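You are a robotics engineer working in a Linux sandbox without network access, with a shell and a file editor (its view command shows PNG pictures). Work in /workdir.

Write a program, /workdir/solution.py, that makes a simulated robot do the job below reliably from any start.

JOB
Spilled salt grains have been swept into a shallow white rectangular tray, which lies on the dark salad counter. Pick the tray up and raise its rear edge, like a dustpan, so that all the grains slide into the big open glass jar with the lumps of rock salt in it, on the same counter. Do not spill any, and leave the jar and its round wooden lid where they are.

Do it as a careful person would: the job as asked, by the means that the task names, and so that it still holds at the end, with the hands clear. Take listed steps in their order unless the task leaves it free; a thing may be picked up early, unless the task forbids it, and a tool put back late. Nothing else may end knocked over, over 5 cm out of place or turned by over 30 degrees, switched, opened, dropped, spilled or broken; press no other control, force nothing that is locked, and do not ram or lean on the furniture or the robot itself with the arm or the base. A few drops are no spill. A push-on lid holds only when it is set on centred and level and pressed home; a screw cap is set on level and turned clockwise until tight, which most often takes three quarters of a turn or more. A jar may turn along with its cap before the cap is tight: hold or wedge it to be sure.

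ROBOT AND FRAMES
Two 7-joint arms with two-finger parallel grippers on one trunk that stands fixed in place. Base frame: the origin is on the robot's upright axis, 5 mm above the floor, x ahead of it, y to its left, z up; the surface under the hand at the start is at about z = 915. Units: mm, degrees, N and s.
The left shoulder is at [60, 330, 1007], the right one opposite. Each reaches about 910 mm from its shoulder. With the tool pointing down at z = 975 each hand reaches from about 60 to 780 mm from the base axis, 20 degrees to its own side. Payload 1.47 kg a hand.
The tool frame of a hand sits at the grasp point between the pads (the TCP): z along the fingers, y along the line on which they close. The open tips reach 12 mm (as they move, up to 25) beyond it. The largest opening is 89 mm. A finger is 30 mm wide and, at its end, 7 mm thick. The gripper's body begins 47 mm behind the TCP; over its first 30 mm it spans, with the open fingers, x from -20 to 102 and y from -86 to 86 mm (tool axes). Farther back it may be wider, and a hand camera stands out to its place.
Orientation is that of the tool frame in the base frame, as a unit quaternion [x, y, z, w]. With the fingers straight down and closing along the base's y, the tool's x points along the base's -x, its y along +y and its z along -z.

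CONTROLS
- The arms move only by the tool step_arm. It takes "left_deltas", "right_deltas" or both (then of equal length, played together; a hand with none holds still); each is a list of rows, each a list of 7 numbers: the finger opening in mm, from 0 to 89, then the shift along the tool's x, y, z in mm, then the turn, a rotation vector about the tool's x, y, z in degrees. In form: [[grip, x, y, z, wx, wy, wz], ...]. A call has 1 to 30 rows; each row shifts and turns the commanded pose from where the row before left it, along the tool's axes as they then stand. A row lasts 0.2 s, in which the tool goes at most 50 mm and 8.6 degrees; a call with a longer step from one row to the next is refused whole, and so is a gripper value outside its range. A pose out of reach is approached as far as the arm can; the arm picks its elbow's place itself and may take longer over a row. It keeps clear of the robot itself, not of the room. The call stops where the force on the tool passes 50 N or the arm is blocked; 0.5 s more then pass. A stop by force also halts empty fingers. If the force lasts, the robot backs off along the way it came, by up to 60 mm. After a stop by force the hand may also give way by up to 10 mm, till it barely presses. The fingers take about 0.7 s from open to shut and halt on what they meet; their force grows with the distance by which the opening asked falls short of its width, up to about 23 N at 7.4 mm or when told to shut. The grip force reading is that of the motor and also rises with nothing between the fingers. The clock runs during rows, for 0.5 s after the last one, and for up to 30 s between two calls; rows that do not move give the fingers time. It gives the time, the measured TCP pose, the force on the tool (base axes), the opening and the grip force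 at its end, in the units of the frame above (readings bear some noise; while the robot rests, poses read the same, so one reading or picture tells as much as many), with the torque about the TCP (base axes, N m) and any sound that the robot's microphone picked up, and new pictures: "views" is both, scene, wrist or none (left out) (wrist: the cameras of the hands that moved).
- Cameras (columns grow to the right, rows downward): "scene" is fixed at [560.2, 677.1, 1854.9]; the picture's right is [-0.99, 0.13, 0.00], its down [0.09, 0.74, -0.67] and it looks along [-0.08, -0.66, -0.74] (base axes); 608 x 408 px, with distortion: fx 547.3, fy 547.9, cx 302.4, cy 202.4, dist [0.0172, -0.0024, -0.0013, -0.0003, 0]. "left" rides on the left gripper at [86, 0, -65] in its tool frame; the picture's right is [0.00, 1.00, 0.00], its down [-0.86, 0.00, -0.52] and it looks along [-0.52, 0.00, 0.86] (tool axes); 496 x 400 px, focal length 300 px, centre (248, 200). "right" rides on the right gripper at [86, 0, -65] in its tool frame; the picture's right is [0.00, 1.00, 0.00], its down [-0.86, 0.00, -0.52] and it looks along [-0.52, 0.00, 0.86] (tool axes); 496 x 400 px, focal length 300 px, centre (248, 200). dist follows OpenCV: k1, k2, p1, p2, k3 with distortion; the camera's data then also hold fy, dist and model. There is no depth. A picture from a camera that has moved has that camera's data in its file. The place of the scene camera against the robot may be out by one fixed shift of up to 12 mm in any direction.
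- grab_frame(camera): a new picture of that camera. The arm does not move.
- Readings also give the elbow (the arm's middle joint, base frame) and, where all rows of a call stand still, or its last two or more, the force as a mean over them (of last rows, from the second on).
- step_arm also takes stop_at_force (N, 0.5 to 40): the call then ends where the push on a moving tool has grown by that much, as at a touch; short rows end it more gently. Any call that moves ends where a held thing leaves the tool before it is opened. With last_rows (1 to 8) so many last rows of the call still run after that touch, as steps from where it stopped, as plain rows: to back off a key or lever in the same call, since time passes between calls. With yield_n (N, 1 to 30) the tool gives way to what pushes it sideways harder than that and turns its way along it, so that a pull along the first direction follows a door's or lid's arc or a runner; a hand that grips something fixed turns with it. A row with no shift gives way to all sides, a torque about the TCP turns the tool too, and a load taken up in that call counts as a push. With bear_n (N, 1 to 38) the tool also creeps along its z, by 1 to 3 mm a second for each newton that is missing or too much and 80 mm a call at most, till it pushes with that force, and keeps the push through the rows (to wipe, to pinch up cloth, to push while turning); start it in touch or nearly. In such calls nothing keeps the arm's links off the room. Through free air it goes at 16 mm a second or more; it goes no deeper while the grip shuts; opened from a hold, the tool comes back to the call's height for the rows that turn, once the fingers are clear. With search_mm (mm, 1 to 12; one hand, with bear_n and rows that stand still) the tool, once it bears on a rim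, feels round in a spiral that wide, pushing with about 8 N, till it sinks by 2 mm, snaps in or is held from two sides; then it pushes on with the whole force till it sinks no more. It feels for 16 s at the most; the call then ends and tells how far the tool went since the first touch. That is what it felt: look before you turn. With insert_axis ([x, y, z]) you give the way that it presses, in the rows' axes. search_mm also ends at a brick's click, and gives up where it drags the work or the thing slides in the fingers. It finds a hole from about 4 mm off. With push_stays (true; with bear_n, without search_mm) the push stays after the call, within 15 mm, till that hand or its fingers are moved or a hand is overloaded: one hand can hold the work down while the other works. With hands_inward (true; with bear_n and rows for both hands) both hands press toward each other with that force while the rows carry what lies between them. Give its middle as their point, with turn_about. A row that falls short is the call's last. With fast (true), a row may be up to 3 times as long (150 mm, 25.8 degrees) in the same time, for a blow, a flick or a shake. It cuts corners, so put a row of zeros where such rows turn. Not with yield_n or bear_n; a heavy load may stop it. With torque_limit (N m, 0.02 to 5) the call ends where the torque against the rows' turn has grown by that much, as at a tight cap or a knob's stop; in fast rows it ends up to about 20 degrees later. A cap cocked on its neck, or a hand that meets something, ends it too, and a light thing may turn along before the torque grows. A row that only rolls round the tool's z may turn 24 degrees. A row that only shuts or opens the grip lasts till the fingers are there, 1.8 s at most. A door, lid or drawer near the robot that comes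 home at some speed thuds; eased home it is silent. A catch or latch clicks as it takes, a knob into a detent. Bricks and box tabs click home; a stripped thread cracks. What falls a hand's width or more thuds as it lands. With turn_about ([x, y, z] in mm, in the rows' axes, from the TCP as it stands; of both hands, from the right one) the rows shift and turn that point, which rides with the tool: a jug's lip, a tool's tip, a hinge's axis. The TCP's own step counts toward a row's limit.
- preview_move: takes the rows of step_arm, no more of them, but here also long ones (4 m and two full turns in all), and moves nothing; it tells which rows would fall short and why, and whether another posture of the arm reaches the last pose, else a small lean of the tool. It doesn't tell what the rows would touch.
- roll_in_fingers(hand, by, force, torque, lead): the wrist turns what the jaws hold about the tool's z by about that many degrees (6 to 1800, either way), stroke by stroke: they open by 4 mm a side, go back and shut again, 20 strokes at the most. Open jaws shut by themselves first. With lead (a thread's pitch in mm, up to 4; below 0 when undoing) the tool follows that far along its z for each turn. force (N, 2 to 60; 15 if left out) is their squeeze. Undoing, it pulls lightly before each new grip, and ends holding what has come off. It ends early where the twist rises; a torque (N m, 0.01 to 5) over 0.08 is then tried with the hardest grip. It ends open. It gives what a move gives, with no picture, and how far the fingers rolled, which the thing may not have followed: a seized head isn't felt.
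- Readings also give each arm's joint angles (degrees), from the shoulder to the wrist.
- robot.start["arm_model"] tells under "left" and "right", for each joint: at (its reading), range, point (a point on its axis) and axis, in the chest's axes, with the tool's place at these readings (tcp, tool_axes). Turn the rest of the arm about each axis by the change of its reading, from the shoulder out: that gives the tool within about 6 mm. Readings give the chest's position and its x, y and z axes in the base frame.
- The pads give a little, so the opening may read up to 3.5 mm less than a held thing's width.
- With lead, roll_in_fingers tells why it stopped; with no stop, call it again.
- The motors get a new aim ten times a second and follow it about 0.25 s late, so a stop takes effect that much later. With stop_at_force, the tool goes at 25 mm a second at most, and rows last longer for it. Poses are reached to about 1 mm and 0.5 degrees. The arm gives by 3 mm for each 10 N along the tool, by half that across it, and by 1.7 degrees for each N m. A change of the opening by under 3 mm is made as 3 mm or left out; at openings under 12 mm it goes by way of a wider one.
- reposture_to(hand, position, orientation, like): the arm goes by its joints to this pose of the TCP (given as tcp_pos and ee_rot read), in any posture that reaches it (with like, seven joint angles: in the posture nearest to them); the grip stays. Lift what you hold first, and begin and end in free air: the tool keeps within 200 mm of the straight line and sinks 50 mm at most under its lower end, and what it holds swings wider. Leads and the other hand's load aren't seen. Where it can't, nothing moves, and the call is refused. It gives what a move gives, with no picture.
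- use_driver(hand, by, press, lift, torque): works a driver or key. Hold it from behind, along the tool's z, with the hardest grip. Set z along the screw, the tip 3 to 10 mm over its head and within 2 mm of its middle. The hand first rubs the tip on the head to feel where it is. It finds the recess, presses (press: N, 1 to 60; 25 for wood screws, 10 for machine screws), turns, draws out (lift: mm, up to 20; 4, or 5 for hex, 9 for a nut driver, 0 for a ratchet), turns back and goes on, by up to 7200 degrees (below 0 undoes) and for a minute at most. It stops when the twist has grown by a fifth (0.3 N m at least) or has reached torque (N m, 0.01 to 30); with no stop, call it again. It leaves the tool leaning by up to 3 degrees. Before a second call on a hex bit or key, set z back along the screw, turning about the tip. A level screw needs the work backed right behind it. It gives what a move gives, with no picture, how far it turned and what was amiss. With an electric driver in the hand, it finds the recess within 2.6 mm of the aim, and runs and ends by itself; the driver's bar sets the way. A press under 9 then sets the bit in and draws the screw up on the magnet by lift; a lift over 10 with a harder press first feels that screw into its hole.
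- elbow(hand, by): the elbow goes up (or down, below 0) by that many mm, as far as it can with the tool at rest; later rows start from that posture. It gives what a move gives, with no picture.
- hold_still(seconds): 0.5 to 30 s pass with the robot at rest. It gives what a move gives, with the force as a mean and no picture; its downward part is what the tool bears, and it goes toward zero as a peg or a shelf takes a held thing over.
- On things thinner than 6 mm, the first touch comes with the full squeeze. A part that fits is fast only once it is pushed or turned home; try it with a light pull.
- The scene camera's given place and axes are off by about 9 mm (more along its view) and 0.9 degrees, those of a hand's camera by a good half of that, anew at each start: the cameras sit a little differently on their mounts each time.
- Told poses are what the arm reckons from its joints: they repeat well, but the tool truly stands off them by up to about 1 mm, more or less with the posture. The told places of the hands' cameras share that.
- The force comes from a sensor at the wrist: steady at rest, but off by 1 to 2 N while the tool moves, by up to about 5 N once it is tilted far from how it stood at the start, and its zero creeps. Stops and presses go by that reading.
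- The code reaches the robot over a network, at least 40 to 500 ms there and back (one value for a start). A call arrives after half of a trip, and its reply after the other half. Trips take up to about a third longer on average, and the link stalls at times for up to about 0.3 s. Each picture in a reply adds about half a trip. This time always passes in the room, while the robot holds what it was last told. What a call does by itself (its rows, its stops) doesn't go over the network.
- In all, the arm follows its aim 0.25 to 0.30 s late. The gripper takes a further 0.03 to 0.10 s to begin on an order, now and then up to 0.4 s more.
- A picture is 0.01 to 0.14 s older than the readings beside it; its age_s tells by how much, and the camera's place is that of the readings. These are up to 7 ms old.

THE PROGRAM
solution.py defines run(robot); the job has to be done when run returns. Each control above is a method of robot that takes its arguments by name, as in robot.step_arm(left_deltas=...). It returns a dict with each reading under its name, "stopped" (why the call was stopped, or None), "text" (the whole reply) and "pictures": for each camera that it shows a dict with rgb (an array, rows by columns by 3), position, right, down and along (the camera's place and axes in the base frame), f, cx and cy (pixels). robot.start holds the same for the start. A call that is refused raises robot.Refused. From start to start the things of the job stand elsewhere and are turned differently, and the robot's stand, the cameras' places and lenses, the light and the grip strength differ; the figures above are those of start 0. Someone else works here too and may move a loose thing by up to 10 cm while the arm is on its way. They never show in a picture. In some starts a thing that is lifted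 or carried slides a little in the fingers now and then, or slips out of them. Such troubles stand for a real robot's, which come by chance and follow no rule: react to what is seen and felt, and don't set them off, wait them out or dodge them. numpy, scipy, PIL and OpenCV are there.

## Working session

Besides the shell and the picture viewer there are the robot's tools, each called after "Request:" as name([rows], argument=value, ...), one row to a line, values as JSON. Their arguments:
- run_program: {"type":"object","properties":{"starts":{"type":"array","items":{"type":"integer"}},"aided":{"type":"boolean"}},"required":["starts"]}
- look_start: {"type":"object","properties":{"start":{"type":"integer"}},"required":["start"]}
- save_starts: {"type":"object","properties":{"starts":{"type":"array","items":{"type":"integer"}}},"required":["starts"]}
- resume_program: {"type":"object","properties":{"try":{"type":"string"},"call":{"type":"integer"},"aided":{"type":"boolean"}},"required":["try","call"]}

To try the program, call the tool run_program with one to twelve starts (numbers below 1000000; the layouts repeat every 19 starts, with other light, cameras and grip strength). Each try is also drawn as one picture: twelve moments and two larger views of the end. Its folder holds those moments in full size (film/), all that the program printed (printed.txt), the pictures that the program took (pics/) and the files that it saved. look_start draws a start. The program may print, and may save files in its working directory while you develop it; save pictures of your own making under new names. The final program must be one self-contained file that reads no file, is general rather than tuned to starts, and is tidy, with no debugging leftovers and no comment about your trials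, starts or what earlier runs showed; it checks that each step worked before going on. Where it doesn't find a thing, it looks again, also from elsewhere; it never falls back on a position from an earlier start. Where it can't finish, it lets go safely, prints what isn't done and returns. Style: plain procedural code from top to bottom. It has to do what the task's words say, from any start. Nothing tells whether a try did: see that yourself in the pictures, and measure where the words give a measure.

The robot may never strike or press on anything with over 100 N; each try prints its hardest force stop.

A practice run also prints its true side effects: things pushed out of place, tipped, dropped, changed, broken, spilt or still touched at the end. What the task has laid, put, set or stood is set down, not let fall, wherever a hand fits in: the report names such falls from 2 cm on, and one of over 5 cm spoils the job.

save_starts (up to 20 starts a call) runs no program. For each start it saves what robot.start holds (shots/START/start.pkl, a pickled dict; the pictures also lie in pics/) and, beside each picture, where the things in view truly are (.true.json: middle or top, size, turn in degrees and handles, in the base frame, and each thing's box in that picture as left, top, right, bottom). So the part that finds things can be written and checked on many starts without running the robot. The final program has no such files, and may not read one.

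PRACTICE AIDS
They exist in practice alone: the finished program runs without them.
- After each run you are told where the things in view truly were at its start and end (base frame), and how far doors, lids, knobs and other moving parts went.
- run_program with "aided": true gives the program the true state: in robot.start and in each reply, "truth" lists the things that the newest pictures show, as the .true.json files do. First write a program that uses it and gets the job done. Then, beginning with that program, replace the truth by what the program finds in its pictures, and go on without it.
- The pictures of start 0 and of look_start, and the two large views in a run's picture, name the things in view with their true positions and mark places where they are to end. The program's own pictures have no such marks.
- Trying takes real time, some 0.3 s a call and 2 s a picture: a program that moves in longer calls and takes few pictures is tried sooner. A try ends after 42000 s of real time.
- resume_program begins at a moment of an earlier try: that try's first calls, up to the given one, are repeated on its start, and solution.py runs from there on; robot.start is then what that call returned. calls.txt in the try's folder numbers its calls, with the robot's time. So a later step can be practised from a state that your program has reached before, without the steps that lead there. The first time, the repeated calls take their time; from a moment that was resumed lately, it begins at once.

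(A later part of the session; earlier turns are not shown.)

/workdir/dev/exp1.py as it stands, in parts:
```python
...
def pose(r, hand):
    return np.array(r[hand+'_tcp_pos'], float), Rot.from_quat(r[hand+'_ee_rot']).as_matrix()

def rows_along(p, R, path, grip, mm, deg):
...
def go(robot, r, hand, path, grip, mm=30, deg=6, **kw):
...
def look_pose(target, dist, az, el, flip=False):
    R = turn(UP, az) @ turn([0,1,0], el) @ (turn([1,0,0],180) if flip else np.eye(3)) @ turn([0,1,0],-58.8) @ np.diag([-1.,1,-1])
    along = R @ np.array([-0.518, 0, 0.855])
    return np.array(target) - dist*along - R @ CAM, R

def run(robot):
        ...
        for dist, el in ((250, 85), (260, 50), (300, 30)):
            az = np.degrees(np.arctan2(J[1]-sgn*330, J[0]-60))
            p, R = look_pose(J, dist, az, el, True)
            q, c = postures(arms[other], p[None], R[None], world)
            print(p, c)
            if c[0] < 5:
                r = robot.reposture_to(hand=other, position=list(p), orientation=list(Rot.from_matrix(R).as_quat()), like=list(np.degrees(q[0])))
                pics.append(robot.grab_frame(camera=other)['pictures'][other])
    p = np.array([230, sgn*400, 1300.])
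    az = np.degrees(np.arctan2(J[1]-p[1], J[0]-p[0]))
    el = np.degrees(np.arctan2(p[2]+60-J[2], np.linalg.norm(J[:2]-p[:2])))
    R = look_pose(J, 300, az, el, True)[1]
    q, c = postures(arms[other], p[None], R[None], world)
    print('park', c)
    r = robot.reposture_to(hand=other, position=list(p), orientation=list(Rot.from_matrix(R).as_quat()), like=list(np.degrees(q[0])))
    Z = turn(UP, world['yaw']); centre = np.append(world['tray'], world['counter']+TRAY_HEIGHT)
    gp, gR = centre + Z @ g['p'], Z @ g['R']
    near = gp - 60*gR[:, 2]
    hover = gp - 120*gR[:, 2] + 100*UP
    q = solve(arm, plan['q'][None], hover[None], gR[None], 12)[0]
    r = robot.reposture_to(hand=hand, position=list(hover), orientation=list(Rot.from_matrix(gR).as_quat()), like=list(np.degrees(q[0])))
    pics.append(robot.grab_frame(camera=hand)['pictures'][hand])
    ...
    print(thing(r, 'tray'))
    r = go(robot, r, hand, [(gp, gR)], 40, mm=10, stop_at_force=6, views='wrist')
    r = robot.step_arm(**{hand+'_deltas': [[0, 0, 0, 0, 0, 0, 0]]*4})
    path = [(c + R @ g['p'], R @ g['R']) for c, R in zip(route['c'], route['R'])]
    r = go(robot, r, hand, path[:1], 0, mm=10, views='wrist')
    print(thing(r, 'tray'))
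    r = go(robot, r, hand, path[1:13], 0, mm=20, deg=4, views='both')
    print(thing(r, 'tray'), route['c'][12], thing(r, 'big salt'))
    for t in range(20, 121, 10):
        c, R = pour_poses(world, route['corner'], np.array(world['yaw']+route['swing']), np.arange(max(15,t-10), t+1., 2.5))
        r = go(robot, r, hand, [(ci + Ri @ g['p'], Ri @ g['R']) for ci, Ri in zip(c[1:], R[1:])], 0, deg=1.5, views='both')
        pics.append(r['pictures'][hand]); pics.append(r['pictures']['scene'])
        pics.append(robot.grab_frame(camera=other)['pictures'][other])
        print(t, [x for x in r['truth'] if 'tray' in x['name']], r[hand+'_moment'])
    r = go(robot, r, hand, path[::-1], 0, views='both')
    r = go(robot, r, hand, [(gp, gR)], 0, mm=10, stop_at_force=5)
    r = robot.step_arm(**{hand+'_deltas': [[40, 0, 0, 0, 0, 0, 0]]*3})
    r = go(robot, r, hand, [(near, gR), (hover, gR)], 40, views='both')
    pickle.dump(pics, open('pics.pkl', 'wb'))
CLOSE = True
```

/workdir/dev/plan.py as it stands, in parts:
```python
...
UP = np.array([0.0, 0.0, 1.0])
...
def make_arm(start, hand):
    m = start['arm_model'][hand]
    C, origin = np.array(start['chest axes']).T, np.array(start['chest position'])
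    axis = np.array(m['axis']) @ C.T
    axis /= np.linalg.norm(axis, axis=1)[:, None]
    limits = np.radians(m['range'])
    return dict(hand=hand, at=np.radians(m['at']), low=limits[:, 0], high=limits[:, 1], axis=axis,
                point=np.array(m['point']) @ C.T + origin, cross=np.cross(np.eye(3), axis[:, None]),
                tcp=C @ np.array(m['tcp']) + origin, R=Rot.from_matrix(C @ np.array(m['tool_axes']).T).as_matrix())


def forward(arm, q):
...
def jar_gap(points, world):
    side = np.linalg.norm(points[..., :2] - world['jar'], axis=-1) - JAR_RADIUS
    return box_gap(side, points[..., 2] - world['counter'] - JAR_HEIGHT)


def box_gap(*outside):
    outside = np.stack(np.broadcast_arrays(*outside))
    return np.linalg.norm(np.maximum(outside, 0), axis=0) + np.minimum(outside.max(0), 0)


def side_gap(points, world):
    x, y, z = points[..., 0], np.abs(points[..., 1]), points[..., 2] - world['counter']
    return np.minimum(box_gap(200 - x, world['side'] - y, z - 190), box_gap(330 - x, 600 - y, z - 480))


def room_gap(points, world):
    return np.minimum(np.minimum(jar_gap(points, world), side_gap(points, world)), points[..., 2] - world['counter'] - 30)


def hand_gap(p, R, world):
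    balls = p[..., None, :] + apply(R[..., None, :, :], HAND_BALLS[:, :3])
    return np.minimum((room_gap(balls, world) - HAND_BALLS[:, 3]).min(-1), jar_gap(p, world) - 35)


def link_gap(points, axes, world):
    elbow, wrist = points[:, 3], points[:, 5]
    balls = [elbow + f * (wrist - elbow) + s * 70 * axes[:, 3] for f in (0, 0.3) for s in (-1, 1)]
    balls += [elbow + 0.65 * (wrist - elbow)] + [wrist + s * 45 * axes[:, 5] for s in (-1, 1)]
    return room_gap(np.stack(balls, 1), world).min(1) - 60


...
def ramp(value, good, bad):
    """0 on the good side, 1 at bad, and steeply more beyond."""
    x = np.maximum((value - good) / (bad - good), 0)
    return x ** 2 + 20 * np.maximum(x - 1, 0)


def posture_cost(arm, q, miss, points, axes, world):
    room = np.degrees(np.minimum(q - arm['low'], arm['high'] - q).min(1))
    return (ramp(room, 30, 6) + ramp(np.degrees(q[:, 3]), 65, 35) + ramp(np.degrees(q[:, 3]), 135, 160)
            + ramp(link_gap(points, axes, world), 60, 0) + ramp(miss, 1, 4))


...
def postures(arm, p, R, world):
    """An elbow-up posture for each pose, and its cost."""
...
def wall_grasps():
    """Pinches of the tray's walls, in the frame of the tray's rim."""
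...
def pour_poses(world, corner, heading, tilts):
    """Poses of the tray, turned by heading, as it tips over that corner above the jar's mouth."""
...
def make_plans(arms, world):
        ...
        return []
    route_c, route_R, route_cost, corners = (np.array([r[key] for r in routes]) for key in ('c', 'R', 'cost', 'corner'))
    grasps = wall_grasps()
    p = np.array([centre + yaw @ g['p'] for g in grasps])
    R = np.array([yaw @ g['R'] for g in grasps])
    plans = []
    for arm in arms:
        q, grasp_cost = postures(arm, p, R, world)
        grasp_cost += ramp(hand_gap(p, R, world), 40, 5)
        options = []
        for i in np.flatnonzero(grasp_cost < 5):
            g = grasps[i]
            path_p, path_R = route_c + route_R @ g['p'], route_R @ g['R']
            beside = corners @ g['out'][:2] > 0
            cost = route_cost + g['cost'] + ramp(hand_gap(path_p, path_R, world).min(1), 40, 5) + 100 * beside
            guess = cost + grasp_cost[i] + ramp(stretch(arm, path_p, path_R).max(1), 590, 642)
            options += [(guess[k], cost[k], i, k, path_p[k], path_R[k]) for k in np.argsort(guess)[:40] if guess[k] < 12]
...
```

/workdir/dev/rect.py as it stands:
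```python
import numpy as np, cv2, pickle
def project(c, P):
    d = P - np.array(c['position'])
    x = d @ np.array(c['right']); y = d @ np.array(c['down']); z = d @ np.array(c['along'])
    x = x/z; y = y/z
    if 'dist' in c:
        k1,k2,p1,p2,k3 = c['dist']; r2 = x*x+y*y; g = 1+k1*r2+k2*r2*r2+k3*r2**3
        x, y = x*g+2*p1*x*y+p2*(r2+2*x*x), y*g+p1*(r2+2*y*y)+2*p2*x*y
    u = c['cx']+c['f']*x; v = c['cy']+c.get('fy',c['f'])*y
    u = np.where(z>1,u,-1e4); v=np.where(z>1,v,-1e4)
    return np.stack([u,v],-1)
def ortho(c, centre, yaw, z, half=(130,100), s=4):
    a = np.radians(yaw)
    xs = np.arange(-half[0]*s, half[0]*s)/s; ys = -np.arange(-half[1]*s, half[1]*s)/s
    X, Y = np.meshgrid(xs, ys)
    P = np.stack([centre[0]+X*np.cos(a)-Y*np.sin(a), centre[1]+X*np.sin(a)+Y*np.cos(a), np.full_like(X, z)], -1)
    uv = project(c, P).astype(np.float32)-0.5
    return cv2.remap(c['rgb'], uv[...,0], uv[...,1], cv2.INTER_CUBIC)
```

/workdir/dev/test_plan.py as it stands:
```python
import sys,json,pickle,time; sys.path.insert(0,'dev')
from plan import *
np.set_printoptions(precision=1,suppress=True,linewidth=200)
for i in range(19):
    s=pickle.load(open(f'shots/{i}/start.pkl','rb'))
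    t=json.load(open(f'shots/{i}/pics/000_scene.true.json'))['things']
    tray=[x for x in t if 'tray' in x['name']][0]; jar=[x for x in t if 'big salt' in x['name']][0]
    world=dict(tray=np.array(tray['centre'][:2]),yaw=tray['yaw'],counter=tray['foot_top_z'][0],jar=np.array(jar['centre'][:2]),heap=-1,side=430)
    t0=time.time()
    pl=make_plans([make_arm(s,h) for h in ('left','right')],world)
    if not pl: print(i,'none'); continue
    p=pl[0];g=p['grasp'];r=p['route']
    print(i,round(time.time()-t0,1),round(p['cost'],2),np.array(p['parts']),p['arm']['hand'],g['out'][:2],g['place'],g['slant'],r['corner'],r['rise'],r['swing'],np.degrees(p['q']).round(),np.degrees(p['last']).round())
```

View /workdir/runs/005_start12/film.png

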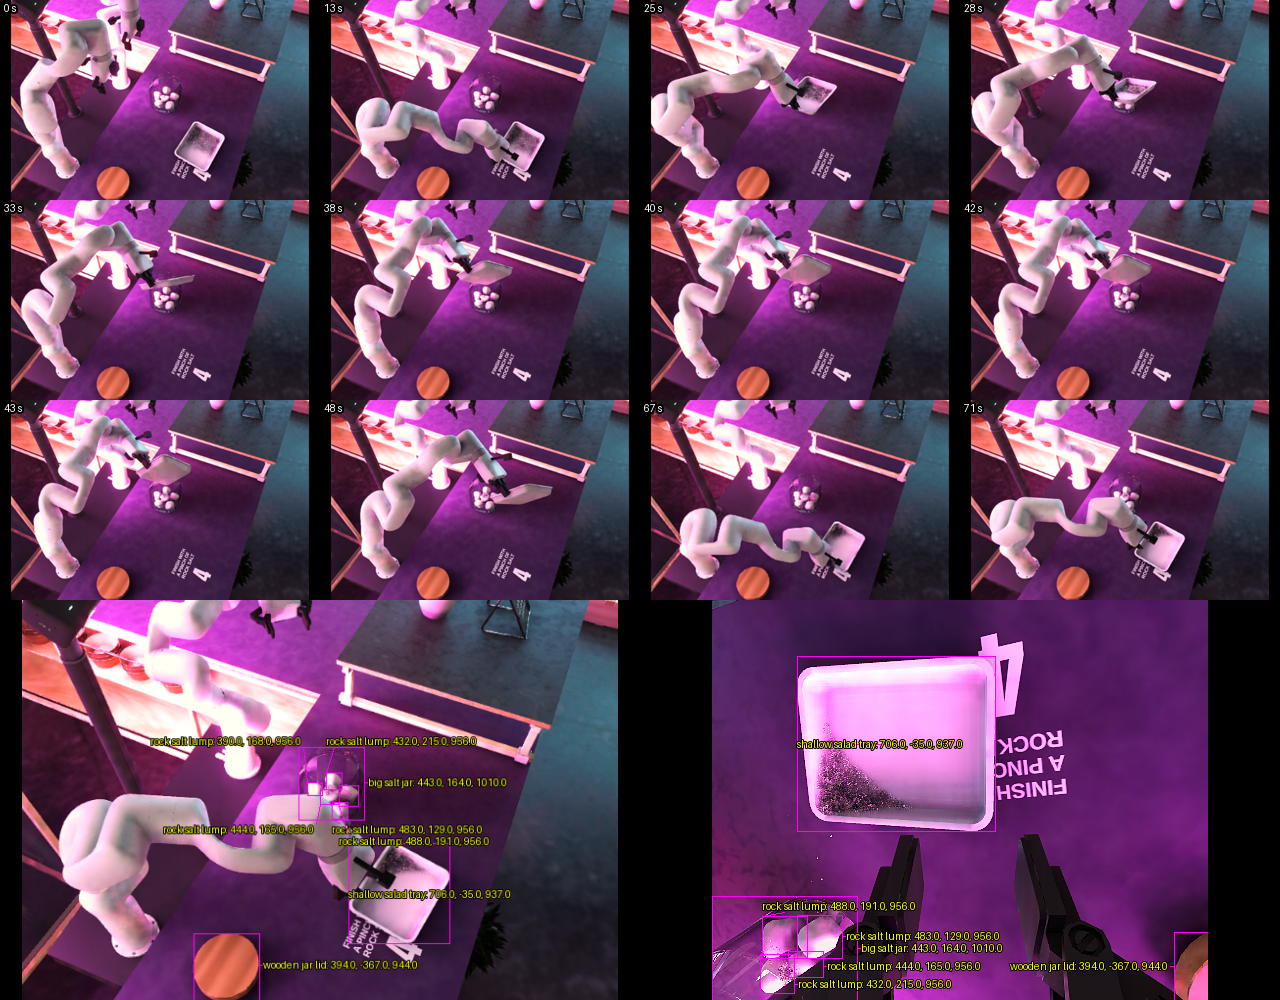

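```bash
cd /workdir; cat > dev/mont.py <<'EOF'
import sys,cv2,numpy as np,glob,os
d=sys.argv[1]; cols=int(sys.argv[2]); sc=float(sys.argv[3]); names=sys.argv[4:]
ims=[]
for n in names:
    for f in sorted(glob.glob(f'{d}/{n}*.png') if not n.endswith('.png') else glob.glob(f'{d}/{n}')):
        im=cv2.resize(cv2.imread(f),None,fx=sc,fy=sc,interpolation=cv2.INTER_CUBIC if sc>1 else cv2.INTER_AREA)
        cv2.putText(im,os.path.basename(f)[:-4],(5,20),0,0.6,(0,255,255),1); ims.append(im)
H=max(i.shape[0] for i in ims); W=max(i.shape[1] for i in ims)
ims=[cv2.copyMakeBorder(i,0,H-i.shape[0],0,W-i.shape[1],0) for i in ims]
while len(ims)%cols: ims.append(ims[0]*0)
cv2.imwrite('/workdir/dev/v.png',np.vstack([np.hstack(ims[k:k+cols]) for k in range(0,len(ims),cols)]))
EOF
python3 dev/mont.py runs/005_start12/pics 4 1 002_left 006_right 007_right 008_right 012_right 015_right 019_right 023_right 025_right 016_left 020_left 022_left 024_left 026_left 028_left 042_right
```

```text
(no output)
```

View /workdir/dev/v.png

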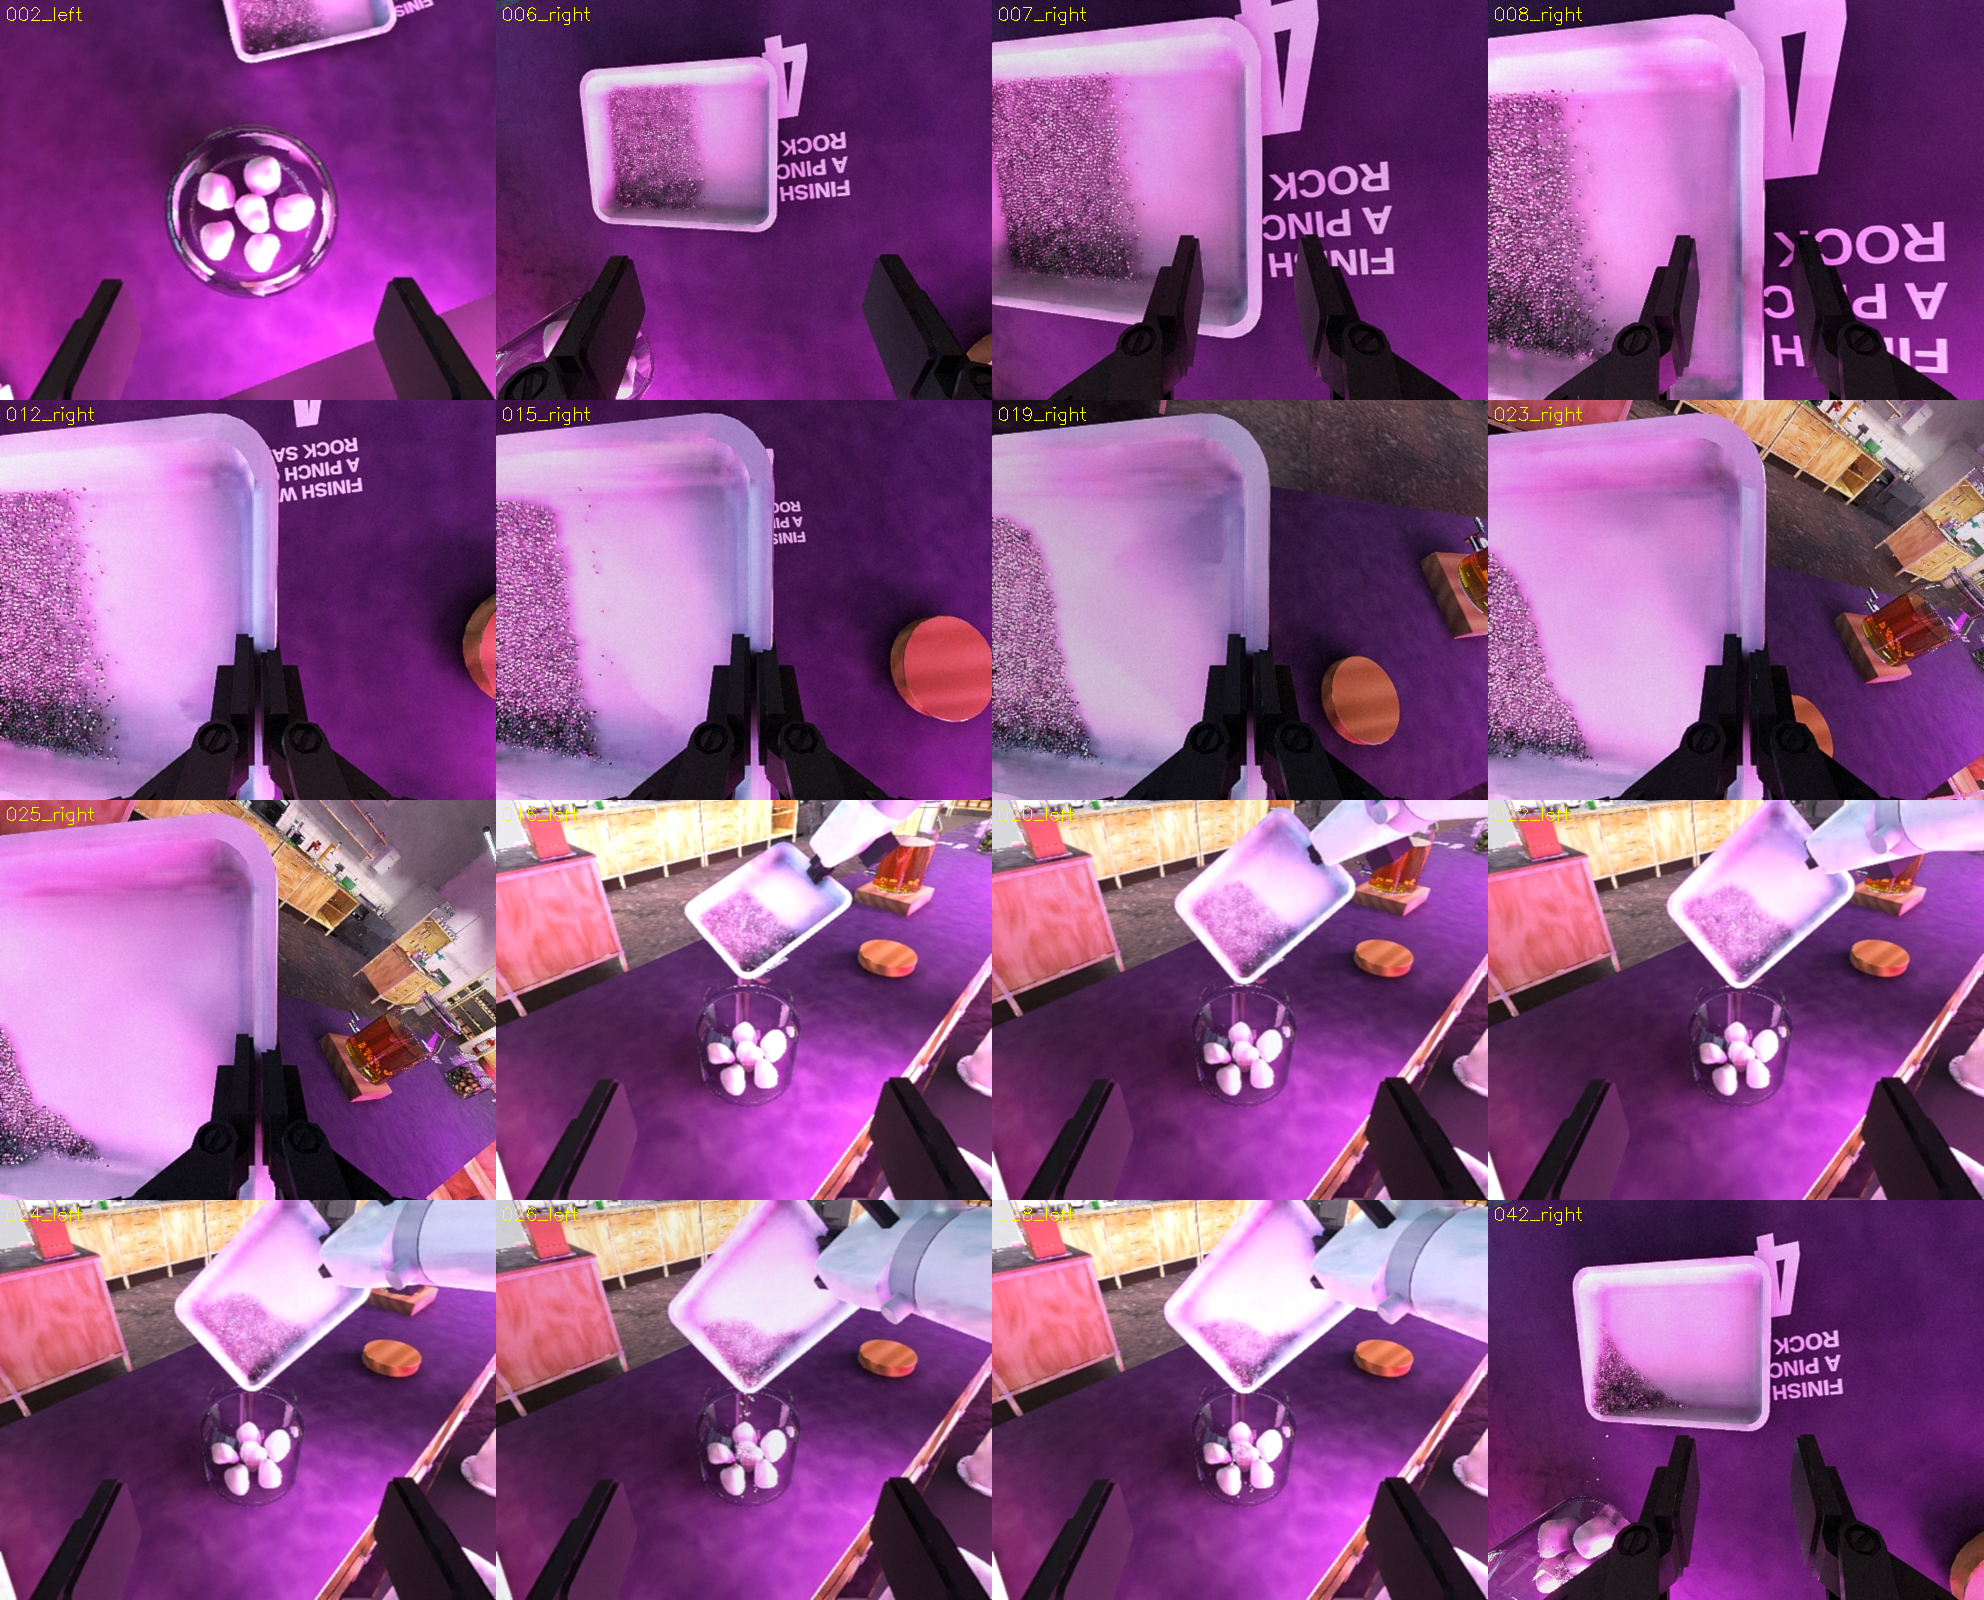

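```bash
cd /workdir; cat runs/005_start12/calls.txt | sed -n 20,30p; cat dev/plan.py dev/exp1.py > solution.py; cat >> solution.py <<'EOF'

def run(robot):
    r = robot.start
    print(r['text'])
    hand='right'; other='left'
    world = dict(tray=np.array([706.,-34]), yaw=-101., counter=923., jar=np.array([443.,164]), heap=-1, side=430)
    g = [g for g in wall_grasps() if g['out'][0]==1 and g['place']==0 and g['slant']==-20 and g['R'][0,1]>0][0]
    corner=np.array([-1,-1])
    c, R = pour_poses(world, corner, np.array(-101.), np.arange(80, 121., 10))
    rows = rows_along(*pose(r, hand), [(ci + Ri @ g['p'], Ri @ g['R']) for ci, Ri in zip(c, R)], 0, 50, 8)
    print(robot.preview_move(right_deltas=rows)['text'])
    r = go(robot, r, other, [(np.array([150, 520, 1330.]), pose(r, other)[1])], 89)
    print(robot.preview_move(right_deltas=rows)['text'])
    for t in range(85, 136, 5):
        c, R = pour_poses(world, corner, np.array(-101.), np.arange(t-5, t+1., 2.5))
        r = go(robot, r, hand, [(ci + Ri @ g['p'], Ri @ g['R']) for ci, Ri in zip(c[1:], R[1:])], 0, deg=1., views='both')
        robot.grab_frame(camera=other)
        print(t, [x['tilt'] for x in r['truth'] if 'tray' in x['name']], [l for l in r['text'].split('\n') if 'reach' in l])
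EOF
```

```text
20 35.4 s grab_frame
21 37.6 s step_arm
22 37.7 s grab_frame
23 39.7 s step_arm
24 39.8 s grab_frame
25 40.6 s step_arm
26 40.8 s grab_frame
27 41.6 s step_arm
28 41.7 s grab_frame
29 42.5 s step_arm
30 42.6 s grab_frame
```

Request:
resume_program(try="005_start12", call=23, aided=true)

```text
start 12: the program ran to its end; ended at 58 s after 29 calls; force stops 0; side effects: pan tipped; pan is still touched; picture: runs/006_start12/film.png
truly, at the start (base frame, mm): shallow salad tray middle [706.0, -34.0, 937.0], turned -101.0 degrees; big salt jar middle [443.0, 164.0, 1010.0], turned 176.0 degrees; rock salt lump middle [390.0, 168.0, 956.0], turned 176.0 degrees; rock salt lump middle [423.0, 115.0, 956.0], turned -134.0 degrees; rock salt lump middle [444.0, 165.0, 956.0], turned 66.0 degrees; rock salt lump middle [432.0, 215.0, 956.0], turned 16.0 degrees; rock salt lump middle [483.0, 129.0, 956.0], turned -84.0 degrees; rock salt lump middle [488.0, 191.0, 956.0], turned -34.0 degrees
truly, at the end (base frame, mm): shallow salad tray middle [439.0, 142.0, 1238.0], turned -144.0 degrees; big salt jar middle [443.0, 164.0, 1010.0], turned 176.0 degrees; rock salt lump middle [423.0, 115.0, 956.0], turned -134.0 degrees; rock salt lump middle [390.0, 168.0, 956.0], turned 176.0 degrees; rock salt lump middle [444.0, 165.0, 956.0], turned 66.0 degrees; rock salt lump middle [483.0, 129.0, 956.0], turned -84.0 degrees; rock salt lump middle [432.0, 215.0, 956.0], turned 16.0 degrees; rock salt lump middle [488.0, 191.0, 956.0], turned -34.0 degrees
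rm; short by 18.0 mm and 5.0 degrees; no clear posture reaches the last pose from here; it does with the tool turned by [-11.0, 13.0, 25.0] degrees about the base axes)
err [ 0.2 -0.5  0.3] 0.16 [62.0, 22.2, 29.7, 74.6, -99.2, 123.5, 52.5] [-1.4, 1.7, -0.7] 2.7
85 [85] []
err [-0.4  0.9 -0.5] 0.37 [64.7, 24.7, 28.5, 74.4, -103.7, 125.1, 50.4] [-1.6, 1.6, -0.3] 2.7
90 [89] []
err [  9.5 -14.1   2.6] 5.04 [64.7, 24.7, 28.5, 74.5, -103.7, 125.1, 50.4] [-1.7, 1.7, -0.2] 2.7
95 [89] ['right hand out of reach, approached as far as the arm can: row 4 (row 4: the arm would meet the other arm; short by 3.0 mm and 1.0 degrees)']
err [ 19.4 -28.6   6.9] 10.03 [64.7, 24.7, 28.5, 74.5, -103.7, 125.1, 50.4] [-1.5, 1.7, -0.1] 2.7
100 [89] ['right hand out of reach, approached as far as the arm can: row 1 (row 1: the arm would meet the other arm; short by 3.0 mm and 1.0 degrees)']
err [ 29.  -42.9  11.3] 15.03 [64.7, 24.7, 28.5, 74.5, -103.7, 125.1, 50.5] [-1.7, 1.8, -0.5] 2.7
105 [89] ['right hand out of reach, approached as far as the arm can: row 1 (row 1: the arm would meet the other arm; short by 3.0 mm and 1.0 degrees)']
err [ 38.4 -56.8  17.3] 20.03 [64.7, 24.7, 28.5, 74.5, -103.7, 125.1, 50.5] [-1.6, 1.6, -0.1] 2.7
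110 [89] ['right hand out of reach, approached as far as the arm can: row 1 (row 1: the arm would meet the other arm; short by 3.0 mm and 1.0 degrees)']
err [ 47.4 -70.3  24.6] 25.03 [64.7, 24.7, 28.5, 74.5, -103.7, 125.1, 50.4] [-1.6, 1.9, -0.2] 2.7
115 [89] ['right hand out of reach, approached as far as the arm can: row 1 (row 1: the arm would meet the other arm; short by 3.0 mm and 1.0 degrees)']
err [ 56.1 -83.1  33.4] 30.03 [64.7, 24.7, 28.5, 74.5, -103.7, 125.1, 50.4] [-1.5, 1.6, -0.3] 2.7
120 [89] []
err [ 64.3 -95.3  43.4] 35.03 [64.7, 24.7, 28.5, 74.5, -103.7, 125.1, 50.5] [-1.7, 1.9, -0.2] 2.7
125 [89] ['right hand out of reach, approached as far as the arm can: row 1 (row 1: the arm would meet the other arm; short by 4.0 mm and 1.0 degrees)']
err [  72.  -106.7   54.8] 40.03 [64.7, 24.7, 28.5, 74.5, -103.7, 125.1, 50.4] [-1.6, 1.7, -0.4] 2.7
130 [89] ['right hand out of reach, approached as far as the arm can: row 1 (row 1: the arm would meet the other arm; short by 3.0 mm and 1.0 degrees)']
err [  79.1 -117.2   67.2] 45.03 [64.7, 24.7, 28.5, 74.5, -103.7, 125.1, 50.4] [-1.7, 1.6, -0.3] 2.7
135 [89] ['right hand out of reach, approached as far as the arm can: row 1 (row 1: the arm would meet the other arm; short by 3.0 mm and 1.0 degrees)']
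```

```bash
cd /workdir; ls . dev runs; head -24 runs/006_start12/printed.txt | cut -c1-250; python3 - <<'EOF'
import sys,pickle; sys.path.insert(0,'dev')
from plan import *
np.set_printoptions(precision=0,suppress=True,linewidth=200)
s=pickle.load(open('shots/12/start.pkl','rb'))
a=make_arm(s,'right')
for q in ([57.1, 18.0, 31.3, 75.1, -91.1, 119.7, 55.6],[64.7, 24.7, 28.5, 74.5, -103.7, 125.1, 50.4]):
    p,R,pts,ax=forward(a,np.radians([q])); print(p,pts[0,3:],ax[0,5]*100)
EOF
```

```text
.:
dev
pics
runs
shots
solution.py
start0

dev:
common.py
crops.png
exp1.py
kin.py
kin0.py
left_all.png
mont.py
plan.py
rect.py
right_all.png
scene_0.png
scene_12.png
scene_18.png
scene_6.png
test_plan.py
v.png
v2.png

runs:
002_start8
003_start18
004_start1
005_start12
006_start12
time_s: 39.7
left_tcp_pos: [230.1, 400.2, 1299.8]
left_ee_rot: [0.691, -0.307, 0.598, 0.266]
left_wrist_force: [-0.1, -0.2, -0.1]
left_moment: [-0.02, 0.0, 0.03]
left_grip_width: 88.8
left_grip_force: 0.1
left_joint angles: [-84.1, -38.8, -10.6, 127.9, 71.1, 139.7, -99.2]
left_elbow: [36.0, 188.1, 1268.0]
right_tcp_pos: [384.7, 70.0, 1309.9]
right_ee_rot: [0.747, 0.039, 0.538, 0.389]
right_wrist_force: [-1.1, 1.8, -1.2]
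right_moment: [-0.08, 0.15, -0.13]
right_grip_width: 2.7
right_grip_force: 24.9
right_joint angles: [57.1, 18.0, 31.3, 75.1, -91.1, 119.7, 55.6]
right_elbow: [109.1, -203.0, 1272.0]
right hand out of reach, approached as far as the arm can: row 7 (row 7: the arm would meet the other arm; short by 4.0 mm and 1.0 degrees)
right joints allow a turn about the tool's z of: [120.0, -230.0]
chest position: [0.0, -0.1, 1007.0]
chest axes: [[1.0, 0.0, 0.0], [0.0, 1.0, 0.0], [0.0, 0.0, 1.0]]
right hand would fall short: row 1, 2, 3, 4, 5, 6, 7, 8, 9 (row 1: the arm would meet the other arm; short by 12.0 mm and 3.0 degrees; no clear posture reaches the last pose from here)
err [ 0.3 -0.7  0.1] 0.28 [-79.4, -11.4, -27.0, 99.4, 67.9, 152.8, -104.9] [-0.1, -0.2, 0.2] 88.8
right hand would fall short: row 4, 5, 6, 7, 8, 9 (row 4: the arm would meet the other arm; short by 18.0 mm and 5.0 degrees; no clear posture reaches the last pose from here; it does with the tool turned by [-11.0, 13.0, 25.0] degrees about the base
[[ 385.   70. 1310.]] [[ 109. -203. 1272.]
 [ 138.  139. 1345.]
 [ 138.  139. 1345.]
 [ 260.  151. 1327.]] [-14.  -0. -99.]
[[ 358.  110. 1309.]] [[ 108. -171. 1254.]
 [ 109.  178. 1291.]
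 [ 109.  178. 1291.]
 [ 232.  190. 1295.]] [  4. -11. -99.]
```

View /workdir/runs/006_start12/film.png

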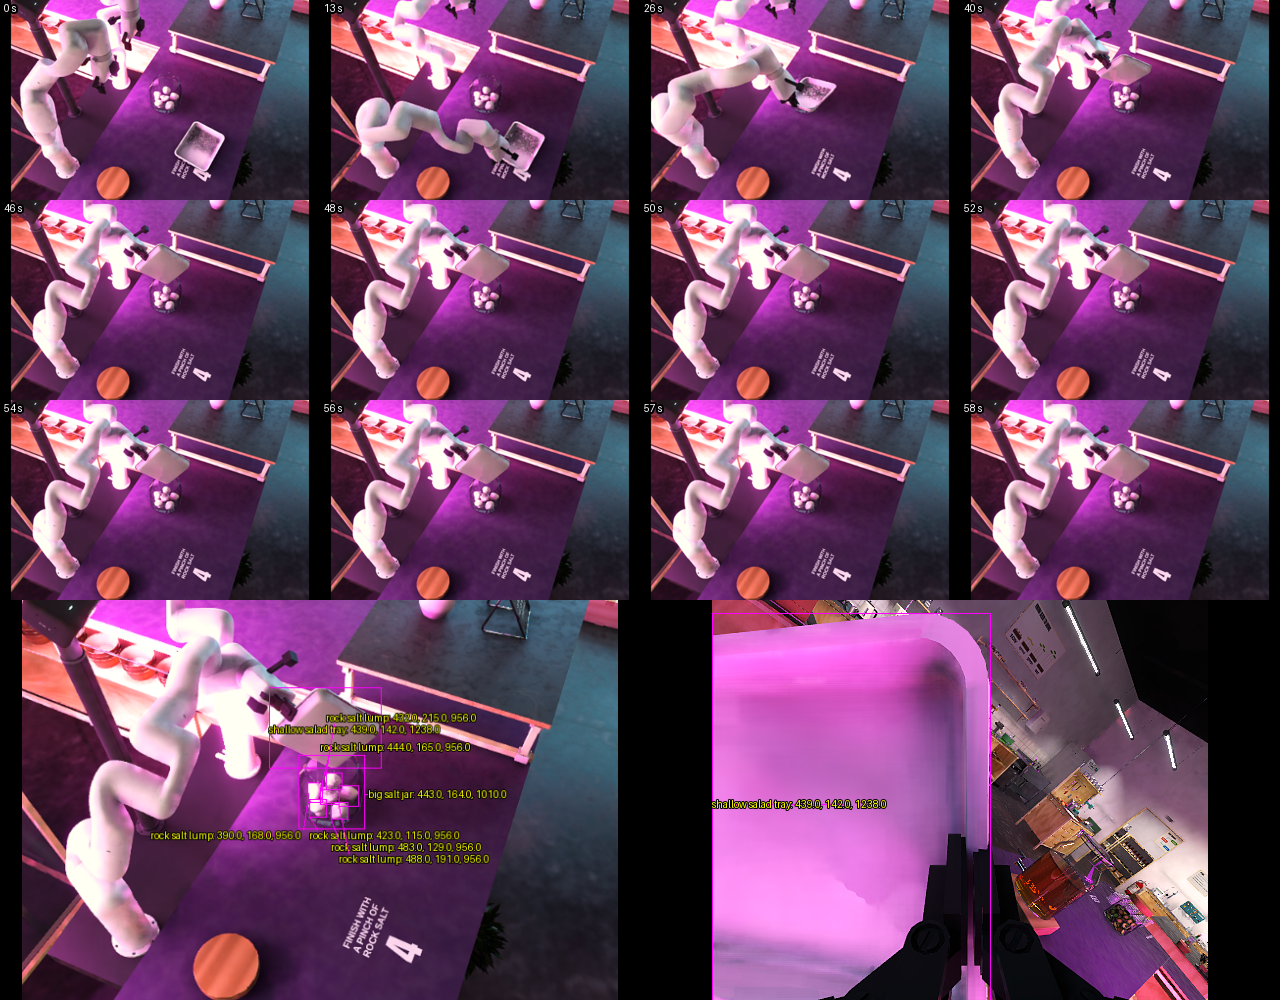

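```bash
cd /workdir; python3 - <<'EOF'
s=open('dev/plan.py').read()
s=s.replace('''def room_gap(points, world):
    return np.minimum(np.minimum(jar_gap(points, world), side_gap(points, world)), points[..., 2] - world['counter'] - 30)
''','''def robot_gap(points, side):
    x, y = points[..., 0], -side * points[..., 1]
    return np.minimum(np.minimum(np.hypot(x - 60, y - 330) - 100, np.hypot(x + 30, y) - 45), box_gap(x - 380, 420 - y))


def room_gap(points, world, side):
    return np.min([jar_gap(points, world), side_gap(points, world), robot_gap(points, side), points[..., 2] - world['counter'] - 30], 0)
''')
s=s.replace("def hand_gap(p, R, world):","def hand_gap(arm, p, R, world):").replace("room_gap(balls, world)","room_gap(balls, world, arm['side'])")
s=s.replace("def link_gap(points, axes, world):","def link_gap(arm, points, axes, world):").replace("room_gap(np.stack(balls, 1), world)","room_gap(np.stack(balls, 1), world, arm['side'])")
s=s.replace("ramp(link_gap(points","ramp(link_gap(arm, points").replace("ramp(hand_gap(p","ramp(hand_gap(arm, p")
s=s.replace("return dict(hand=hand, at=","return dict(hand=hand, side=1 if hand == 'left' else -1, at=")
open('dev/plan.py','w').write(s)
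s=open('dev/exp1.py').read()
s=s.replace("CLOSE = True","CLOSE = False")
s=s.replace("p = np.array([230, sgn*400, 1300.])","p = np.array([260, sgn*530, 1340.])")
s=s.replace("R = look_pose(J, 300, az, el, True)[1]","R = look_pose(J, 300, az, max(el, 40))[1]")
s=s.replace("print('park', c)","print('park', c, np.degrees(q))")
s=s.replace("for t in range(20, 121, 10):","for t in range(20, 131, 10):")
s=s.replace("""        r = go(robot, r, hand, [(ci + Ri @ g['p'], Ri @ g['R']) for ci, Ri in zip(c[1:], R[1:])], 0, deg=1.5, views='both')
        pics.append(r['pictures'][hand]); pics.append(r['pictures']['scene'])
        pics.append(robot.grab_frame(camera=other)['pictures'][other])
""","""        step = [(ci + Ri @ g['p'], Ri @ g['R']) for ci, Ri in zip(c[1:], R[1:])]
        r = go(robot, r, hand, step, 0, deg=1.5 if t < 70 else 0.9, views='both' if t > 60 else 'none')
        if t > 60:
            pics.append(robot.grab_frame(camera=other)['pictures'][other])
""")
s=s.replace("    pickle.dump","""    r = go(robot, r, hand, [(hover+60*UP, gR)], 89)
    az = np.degrees(np.arctan2(J[1]+sgn*330, J[0]-60))
    p, R = look_pose(J, 260, az, 80, True)
    q, c = postures(arm, p[None], R[None], world)
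    r = robot.reposture_to(hand=hand, position=list(p), orientation=list(Rot.from_matrix(R).as_quat()), like=list(np.degrees(q[0])))
    pics.append(robot.grab_frame(camera=hand)['pictures'][hand])
    pickle.dump""")
open('dev/exp1.py','w').write(s)
EOF
OMP_NUM_THREADS=1 python3 dev/test_plan.py; cat dev/plan.py dev/exp1.py > solution.py
```

```text
0 0.8 0.63 [0.4 0.2 0. ] left [ 0. -1.] 0 0 [-1  1] 0.3 16.0 [  15.   31.    1.   82.    5.   55. -114.] [  1.  42.  -8.  64. 109. 153. -36.]
1 0.2 2.44 [0.8 0.7 0.5] right [-1.  0.] 0 -40 [1 1] 0.3 -16.0 [ 21.  56. -16.  53.  32.  33.  -8.] [  59.    8.   31.  122. -127.  118.   48.]
2 0.5 0.36 [0.  0.2 0. ] left [ 0. -1.] 0 -20 [-1  1] 0.3 -16.0 [ 13.  26.   6.  94.  -1.  37. -40.] [ 38. -15. -13. 140. 128.  89. -77.]
3 0.3 1.21 [0.1 0.5 0. ] right [1. 0.] 0 40 [-1  1] -0.3 -16.0 [  12.   35.   10.   82.   41.   51. -107.] [ 37.  -5. -25. 134. 134.  99. -65.]
4 0.5 0.56 [0.  0.3 0. ] left [1. 0.] 0 20 [-1  1] -0.3 -32.0 [  9.   2.  -6. 124. -14.  32.  63.] [  35.   18.   46.  110. -123.  130.   49.]
5 0.4 1.26 [0.1 0.2 0.9] left [0. 1.] 0 -20 [-1 -1] 0.3 16.0 [ 13.  29.  -6.  86. -14.  45.   8.] [  0.  22. -15.  82.  92. 135.  32.]
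6 0.6 0.59 [0.3 0.3 0. ] left [0. 1.] 0 0 [-1 -1] -0.3 -16.0 [ 17.  10. -16. 111.  15.  50.  38.] [  24.   21.   63.  107. -101.  160.   59.]
7 0.7 0.65 [0.3 0.2 0.1] left [0. 1.] 0 20 [-1 -1] 0.3 -64.0 [ 10.  17.   2. 107. -17.  36.  70.] [  28.    1.   56.  127. -123.  102.   69.]
8 1.2 0.9 [0.1 0.2 0.3] left [1. 0.] 0.5 20 [-1  1] 0.3 112.0 [ 33.  24.  -2.  92.  28.  62. -58.] [ 71.  53. -50.  68. -86.  85.  53.]
9 0.8 1.85 [0.  0.5 0.5] right [0. 1.] -0.5 -40 [ 1 -1] -0.3 32.0 [ 46.  -7.   0. 132. -41.  76. 146.] [  57.   57.  -56.   71. -101.   69.   65.]
10 0.7 1.67 [0.3 0.5 0. ] left [1. 0.] 0.5 40 [-1  1] -0.3 -16.0 [ 48.  -5.   3. 132. -54.  50. 124.] [  79.   53.  -64.   79. -111.   59.   81.]
11 0.4 0.68 [0.  0.2 0. ] left [0. 1.] 0.5 20 [-1 -1] 0.3 -16.0 [ 16.  21. -14.  99.  21.  40.  -0.] [  61.    6.    1.  123. -127.   97.   75.]
12 0.8 0.85 [0.1 0.2 0.5] right [ 0. -1.] 0 20 [1 1] 0.3 0.0 [ 30.  18.  -4. 103.  16.  38. -65.] [ 29.   3.  -7. 122. 126.  97. -70.]
13 0.3 0.72 [0.1 0.2 0. ] left [1. 0.] 0.5 20 [-1  1] 0.3 0.0 [11. 35.  1. 77.  9. 45. 13.] [  35.   10.   43.  119. -120.  118.   59.]
14 0.5 0.71 [0.2 0.2 0.2] right [ 0. -1.] 0 -20 [-1  1] -0.3 96.0 [ 24.  29.  -6.  84. -23.  63. 119.] [  63.   18.   10.  104. -124.  103.   63.]
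15 0.8 2.0 [0.1 0.5 0.6] right [-1.  0.] -0.5 -40 [1 1] 0.3 64.0 [ 66.  40. -11.  67. -25. 100. 149.] [  71.   45.  -50.   82. -118.   70.   75.]
16 1.1 1.3 [0.2 0.5 0. ] right [1. 0.] 0 -40 [-1 -1] 0.3 -32.0 [ 47.   6.   4. 124. -60.  29. 107.] [ 63.  58. -63.  65. -98.  60.  65.]
17 0.7 2.67 [0.2 1.1 0.6] right [-1.  0.] -0.5 -40 [1 1] -0.3 32.0 [ 40. -31.  -1. 153. -45.  72. 137.] [ 64.  59. -64.  71. -95.  64.  63.]
18 0.9 1.14 [0.3 0.2 0.5] left [-1.  0.] 0 20 [ 1 -1] -0.3 -32.0 [ 51. -14.  -0. 136. -28.  57. 128.] [ 78.  54. -59.  65. -80.  79.  49.]
```

Request:
run_program(starts=[12], aided=true)

```text
start 12: the program ran to its end; ended at 78 s after 36 calls; force stops 0; side effects: none; picture: runs/007_start12/film.png
truly, at the start (base frame, mm): shallow salad tray middle [706.0, -34.0, 937.0], turned -101.0 degrees; big salt jar middle [443.0, 164.0, 1010.0], turned 176.0 degrees; rock salt lump middle [390.0, 168.0, 956.0], turned 176.0 degrees; rock salt lump middle [423.0, 115.0, 956.0], turned -134.0 degrees; rock salt lump middle [444.0, 165.0, 956.0], turned 66.0 degrees; rock salt lump middle [432.0, 215.0, 956.0], turned 16.0 degrees; rock salt lump middle [483.0, 129.0, 956.0], turned -84.0 degrees; rock salt lump middle [488.0, 191.0, 956.0], turned -34.0 degrees
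truly, at the end (base frame, mm): shallow salad tray middle [706.0, -33.0, 937.0], turned -101.0 degrees; big salt jar middle [443.0, 164.0, 1010.0], turned 176.0 degrees; rock salt lump middle [423.0, 115.0, 956.0], turned -134.0 degrees; rock salt lump middle [390.0, 168.0, 956.0], turned 176.0 degrees; rock salt lump middle [444.0, 165.0, 956.0], turned 66.0 degrees; rock salt lump middle [483.0, 129.0, 956.0], turned -84.0 degrees; rock salt lump middle [432.0, 215.0, 956.0], turned 16.0 degrees; rock salt lump middle [488.0, 191.0, 956.0], turned -34.0 degrees
3.9, 64.1, 51.9, -44.0] [-2.8, 0.2, 0.4] 2.7
60 [{'name': 'shallow salad tray', 'centre': [413.0, 242.0, 1228.0], 'size': [220.0, 170.0, 28.0], 'yaw': -119.0, 'tilt': 60, 'foot_top_z': [1102.0, 1354.0]}] [-0.34, -0.1, -0.37]
err [-0.6  0.4 -0.8] 0.17 [38.6, -3.1, 5.3, 99.1, 78.4, 56.1, -52.5] [-3.1, 0.1, 0.4] 2.7
70 [{'name': 'shallow salad tray', 'centre': [423.0, 226.0, 1232.0], 'size': [220.0, 170.0, 28.0], 'yaw': -127.0, 'tilt': 69, 'foot_top_z': [1098.0, 1366.0]}] [-0.38, -0.07, -0.44]
err [ 0.2 -1.   0.6] 0.4 [36.2, -4.2, 1.8, 103.9, 91.1, 62.9, -59.3] [-3.5, 0.3, 1.0] 2.7
80 [{'name': 'shallow salad tray', 'centre': [436.0, 207.0, 1237.0], 'size': [220.0, 170.0, 28.0], 'yaw': -136.0, 'tilt': 80, 'foot_top_z': [1099.0, 1375.0]}] [-0.46, -0.03, -0.5]
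err [ 0.1  0.2 -0.5] 0.26 [34.3, -4.3, -1.0, 109.0, 101.4, 69.6, -63.8] [-3.6, 0.2, 1.6] 2.7
90 [{'name': 'shallow salad tray', 'centre': [449.0, 188.0, 1237.0], 'size': [220.0, 170.0, 28.0], 'yaw': -146.0, 'tilt': 89, 'foot_top_z': [1099.0, 1375.0]}] [-0.5, 0.02, -0.52]
err [ 0.2  0.5 -0.4] 0.12 [32.3, -2.9, -3.7, 113.5, 110.1, 78.6, -67.1] [-4.0, 0.5, 1.9] 2.7
100 [{'name': 'shallow salad tray', 'centre': [462.0, 169.0, 1234.0], 'size': [220.0, 170.0, 28.0], 'yaw': -156.0, 'tilt': 99, 'foot_top_z': [1096.0, 1373.0]}] [-0.53, 0.12, -0.57]
err [-0.2 -0.3  0.2] 0.36 [30.5, -0.7, -5.6, 117.9, 117.9, 87.5, -69.2] [-3.9, 0.6, 2.2] 2.7
110 [{'name': 'shallow salad tray', 'centre': [474.0, 150.0, 1231.0], 'size': [220.0, 170.0, 28.0], 'yaw': -165.0, 'tilt': 109, 'foot_top_z': [1096.0, 1366.0]}] [-0.51, 0.2, -0.52]
err [ 0.2  0.9 -0.3] 0.49 [29.0, 2.8, -6.4, 121.8, 125.6, 96.5, -69.5] [-4.1, 0.7, 2.2] 2.7
120 [{'name': 'shallow salad tray', 'centre': [486.0, 133.0, 1222.0], 'size': [220.0, 170.0, 28.0], 'yaw': -172.0, 'tilt': 119, 'foot_top_z': [1095.0, 1349.0]}] [-0.46, 0.31, -0.5]
err [-0.8 -0.6 -0.1] 0.26 [27.7, 6.9, -6.2, 125.8, 133.3, 105.9, -69.9] [-4.4, 0.6, 2.3] 2.7
130 [{'name': 'shallow salad tray', 'centre': [497.0, 115.0, 1212.0], 'size': [220.0, 170.0, 28.0], 'yaw': -179.0, 'tilt': 129, 'foot_top_z': [1096.0, 1327.0]}] [-0.42, 0.44, -0.49]
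err [ 0.4  0.1 -0.4] 0.18 [28.8, 15.6, -3.0, 96.8, 12.7, 46.1, -62.1] [-1.0, 0.6, -1.2] 2.7
err [-0.4  0.2 -0.1] 0.3 [28.0, 18.4, -1.7, 102.7, 14.7, 37.7, -65.0] [-1.1, 0.4, -0.9] 2.7
err [-0.5  0.6  0.2] 0.21 [25.7, 6.8, -2.3, 83.7, 10.4, 67.9, -59.7] [-1.1, 0.0, 0.3] 39.9
err [-0.9  0.1  0.1] 0.62 [25.1, 11.3, -2.1, 67.5, 9.8, 79.6, -58.5] [-0.9, 0.4, 0.4] 88.8
```

```bash
cd /workdir; ls runs/007_start12/pics/*.png | xargs -n1 basename | tr '\n' ' '; python3 - <<'EOF'
import pickle,cv2,numpy as np,sys
sys.path.insert(0,'dev')
from rect import project
p=pickle.load(open('runs/007_start12/pics.pkl','rb'))
ims=[]
for c in p[1:8]:
    u=project(c,np.array([443.,164,1110]))
    ims.append(cv2.resize(cv2.getRectSubPix(c['rgb'],(160,240),(float(u[0]),float(u[1]))),None,fx=3,fy=3,interpolation=cv2.INTER_CUBIC))
ims.append(cv2.resize(cv2.getRectSubPix(p[-1]['rgb'],(240,360),(248,200)),None,fx=2,fy=2,interpolation=cv2.INTER_CUBIC))
cv2.imwrite('dev/v2.png',np.vstack([np.hstack(ims[:4]),np.hstack(ims[4:])])[:,:,::-1])
EOF
```

```text
000_left.png 000_right.png 000_scene.png 004_right.png 005_right.png 005_scene.png 006_right.png 008_right.png 010_right.png 010_scene.png 011_right.png 011_scene.png 018_right.png 018_scene.png 019_left.png 020_right.png 020_scene.png 021_left.png 022_right.png 022_scene.png 023_left.png 024_right.png 024_scene.png 025_left.png 026_right.png 026_scene.png 027_left.png 028_right.png 028_scene.png 029_left.png 030_right.png 030_scene.png 031_left.png 032_right.png 032_scene.png 033_right.png 033_scene.png 036_right.png 036_scene.png 039_right.png 
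```

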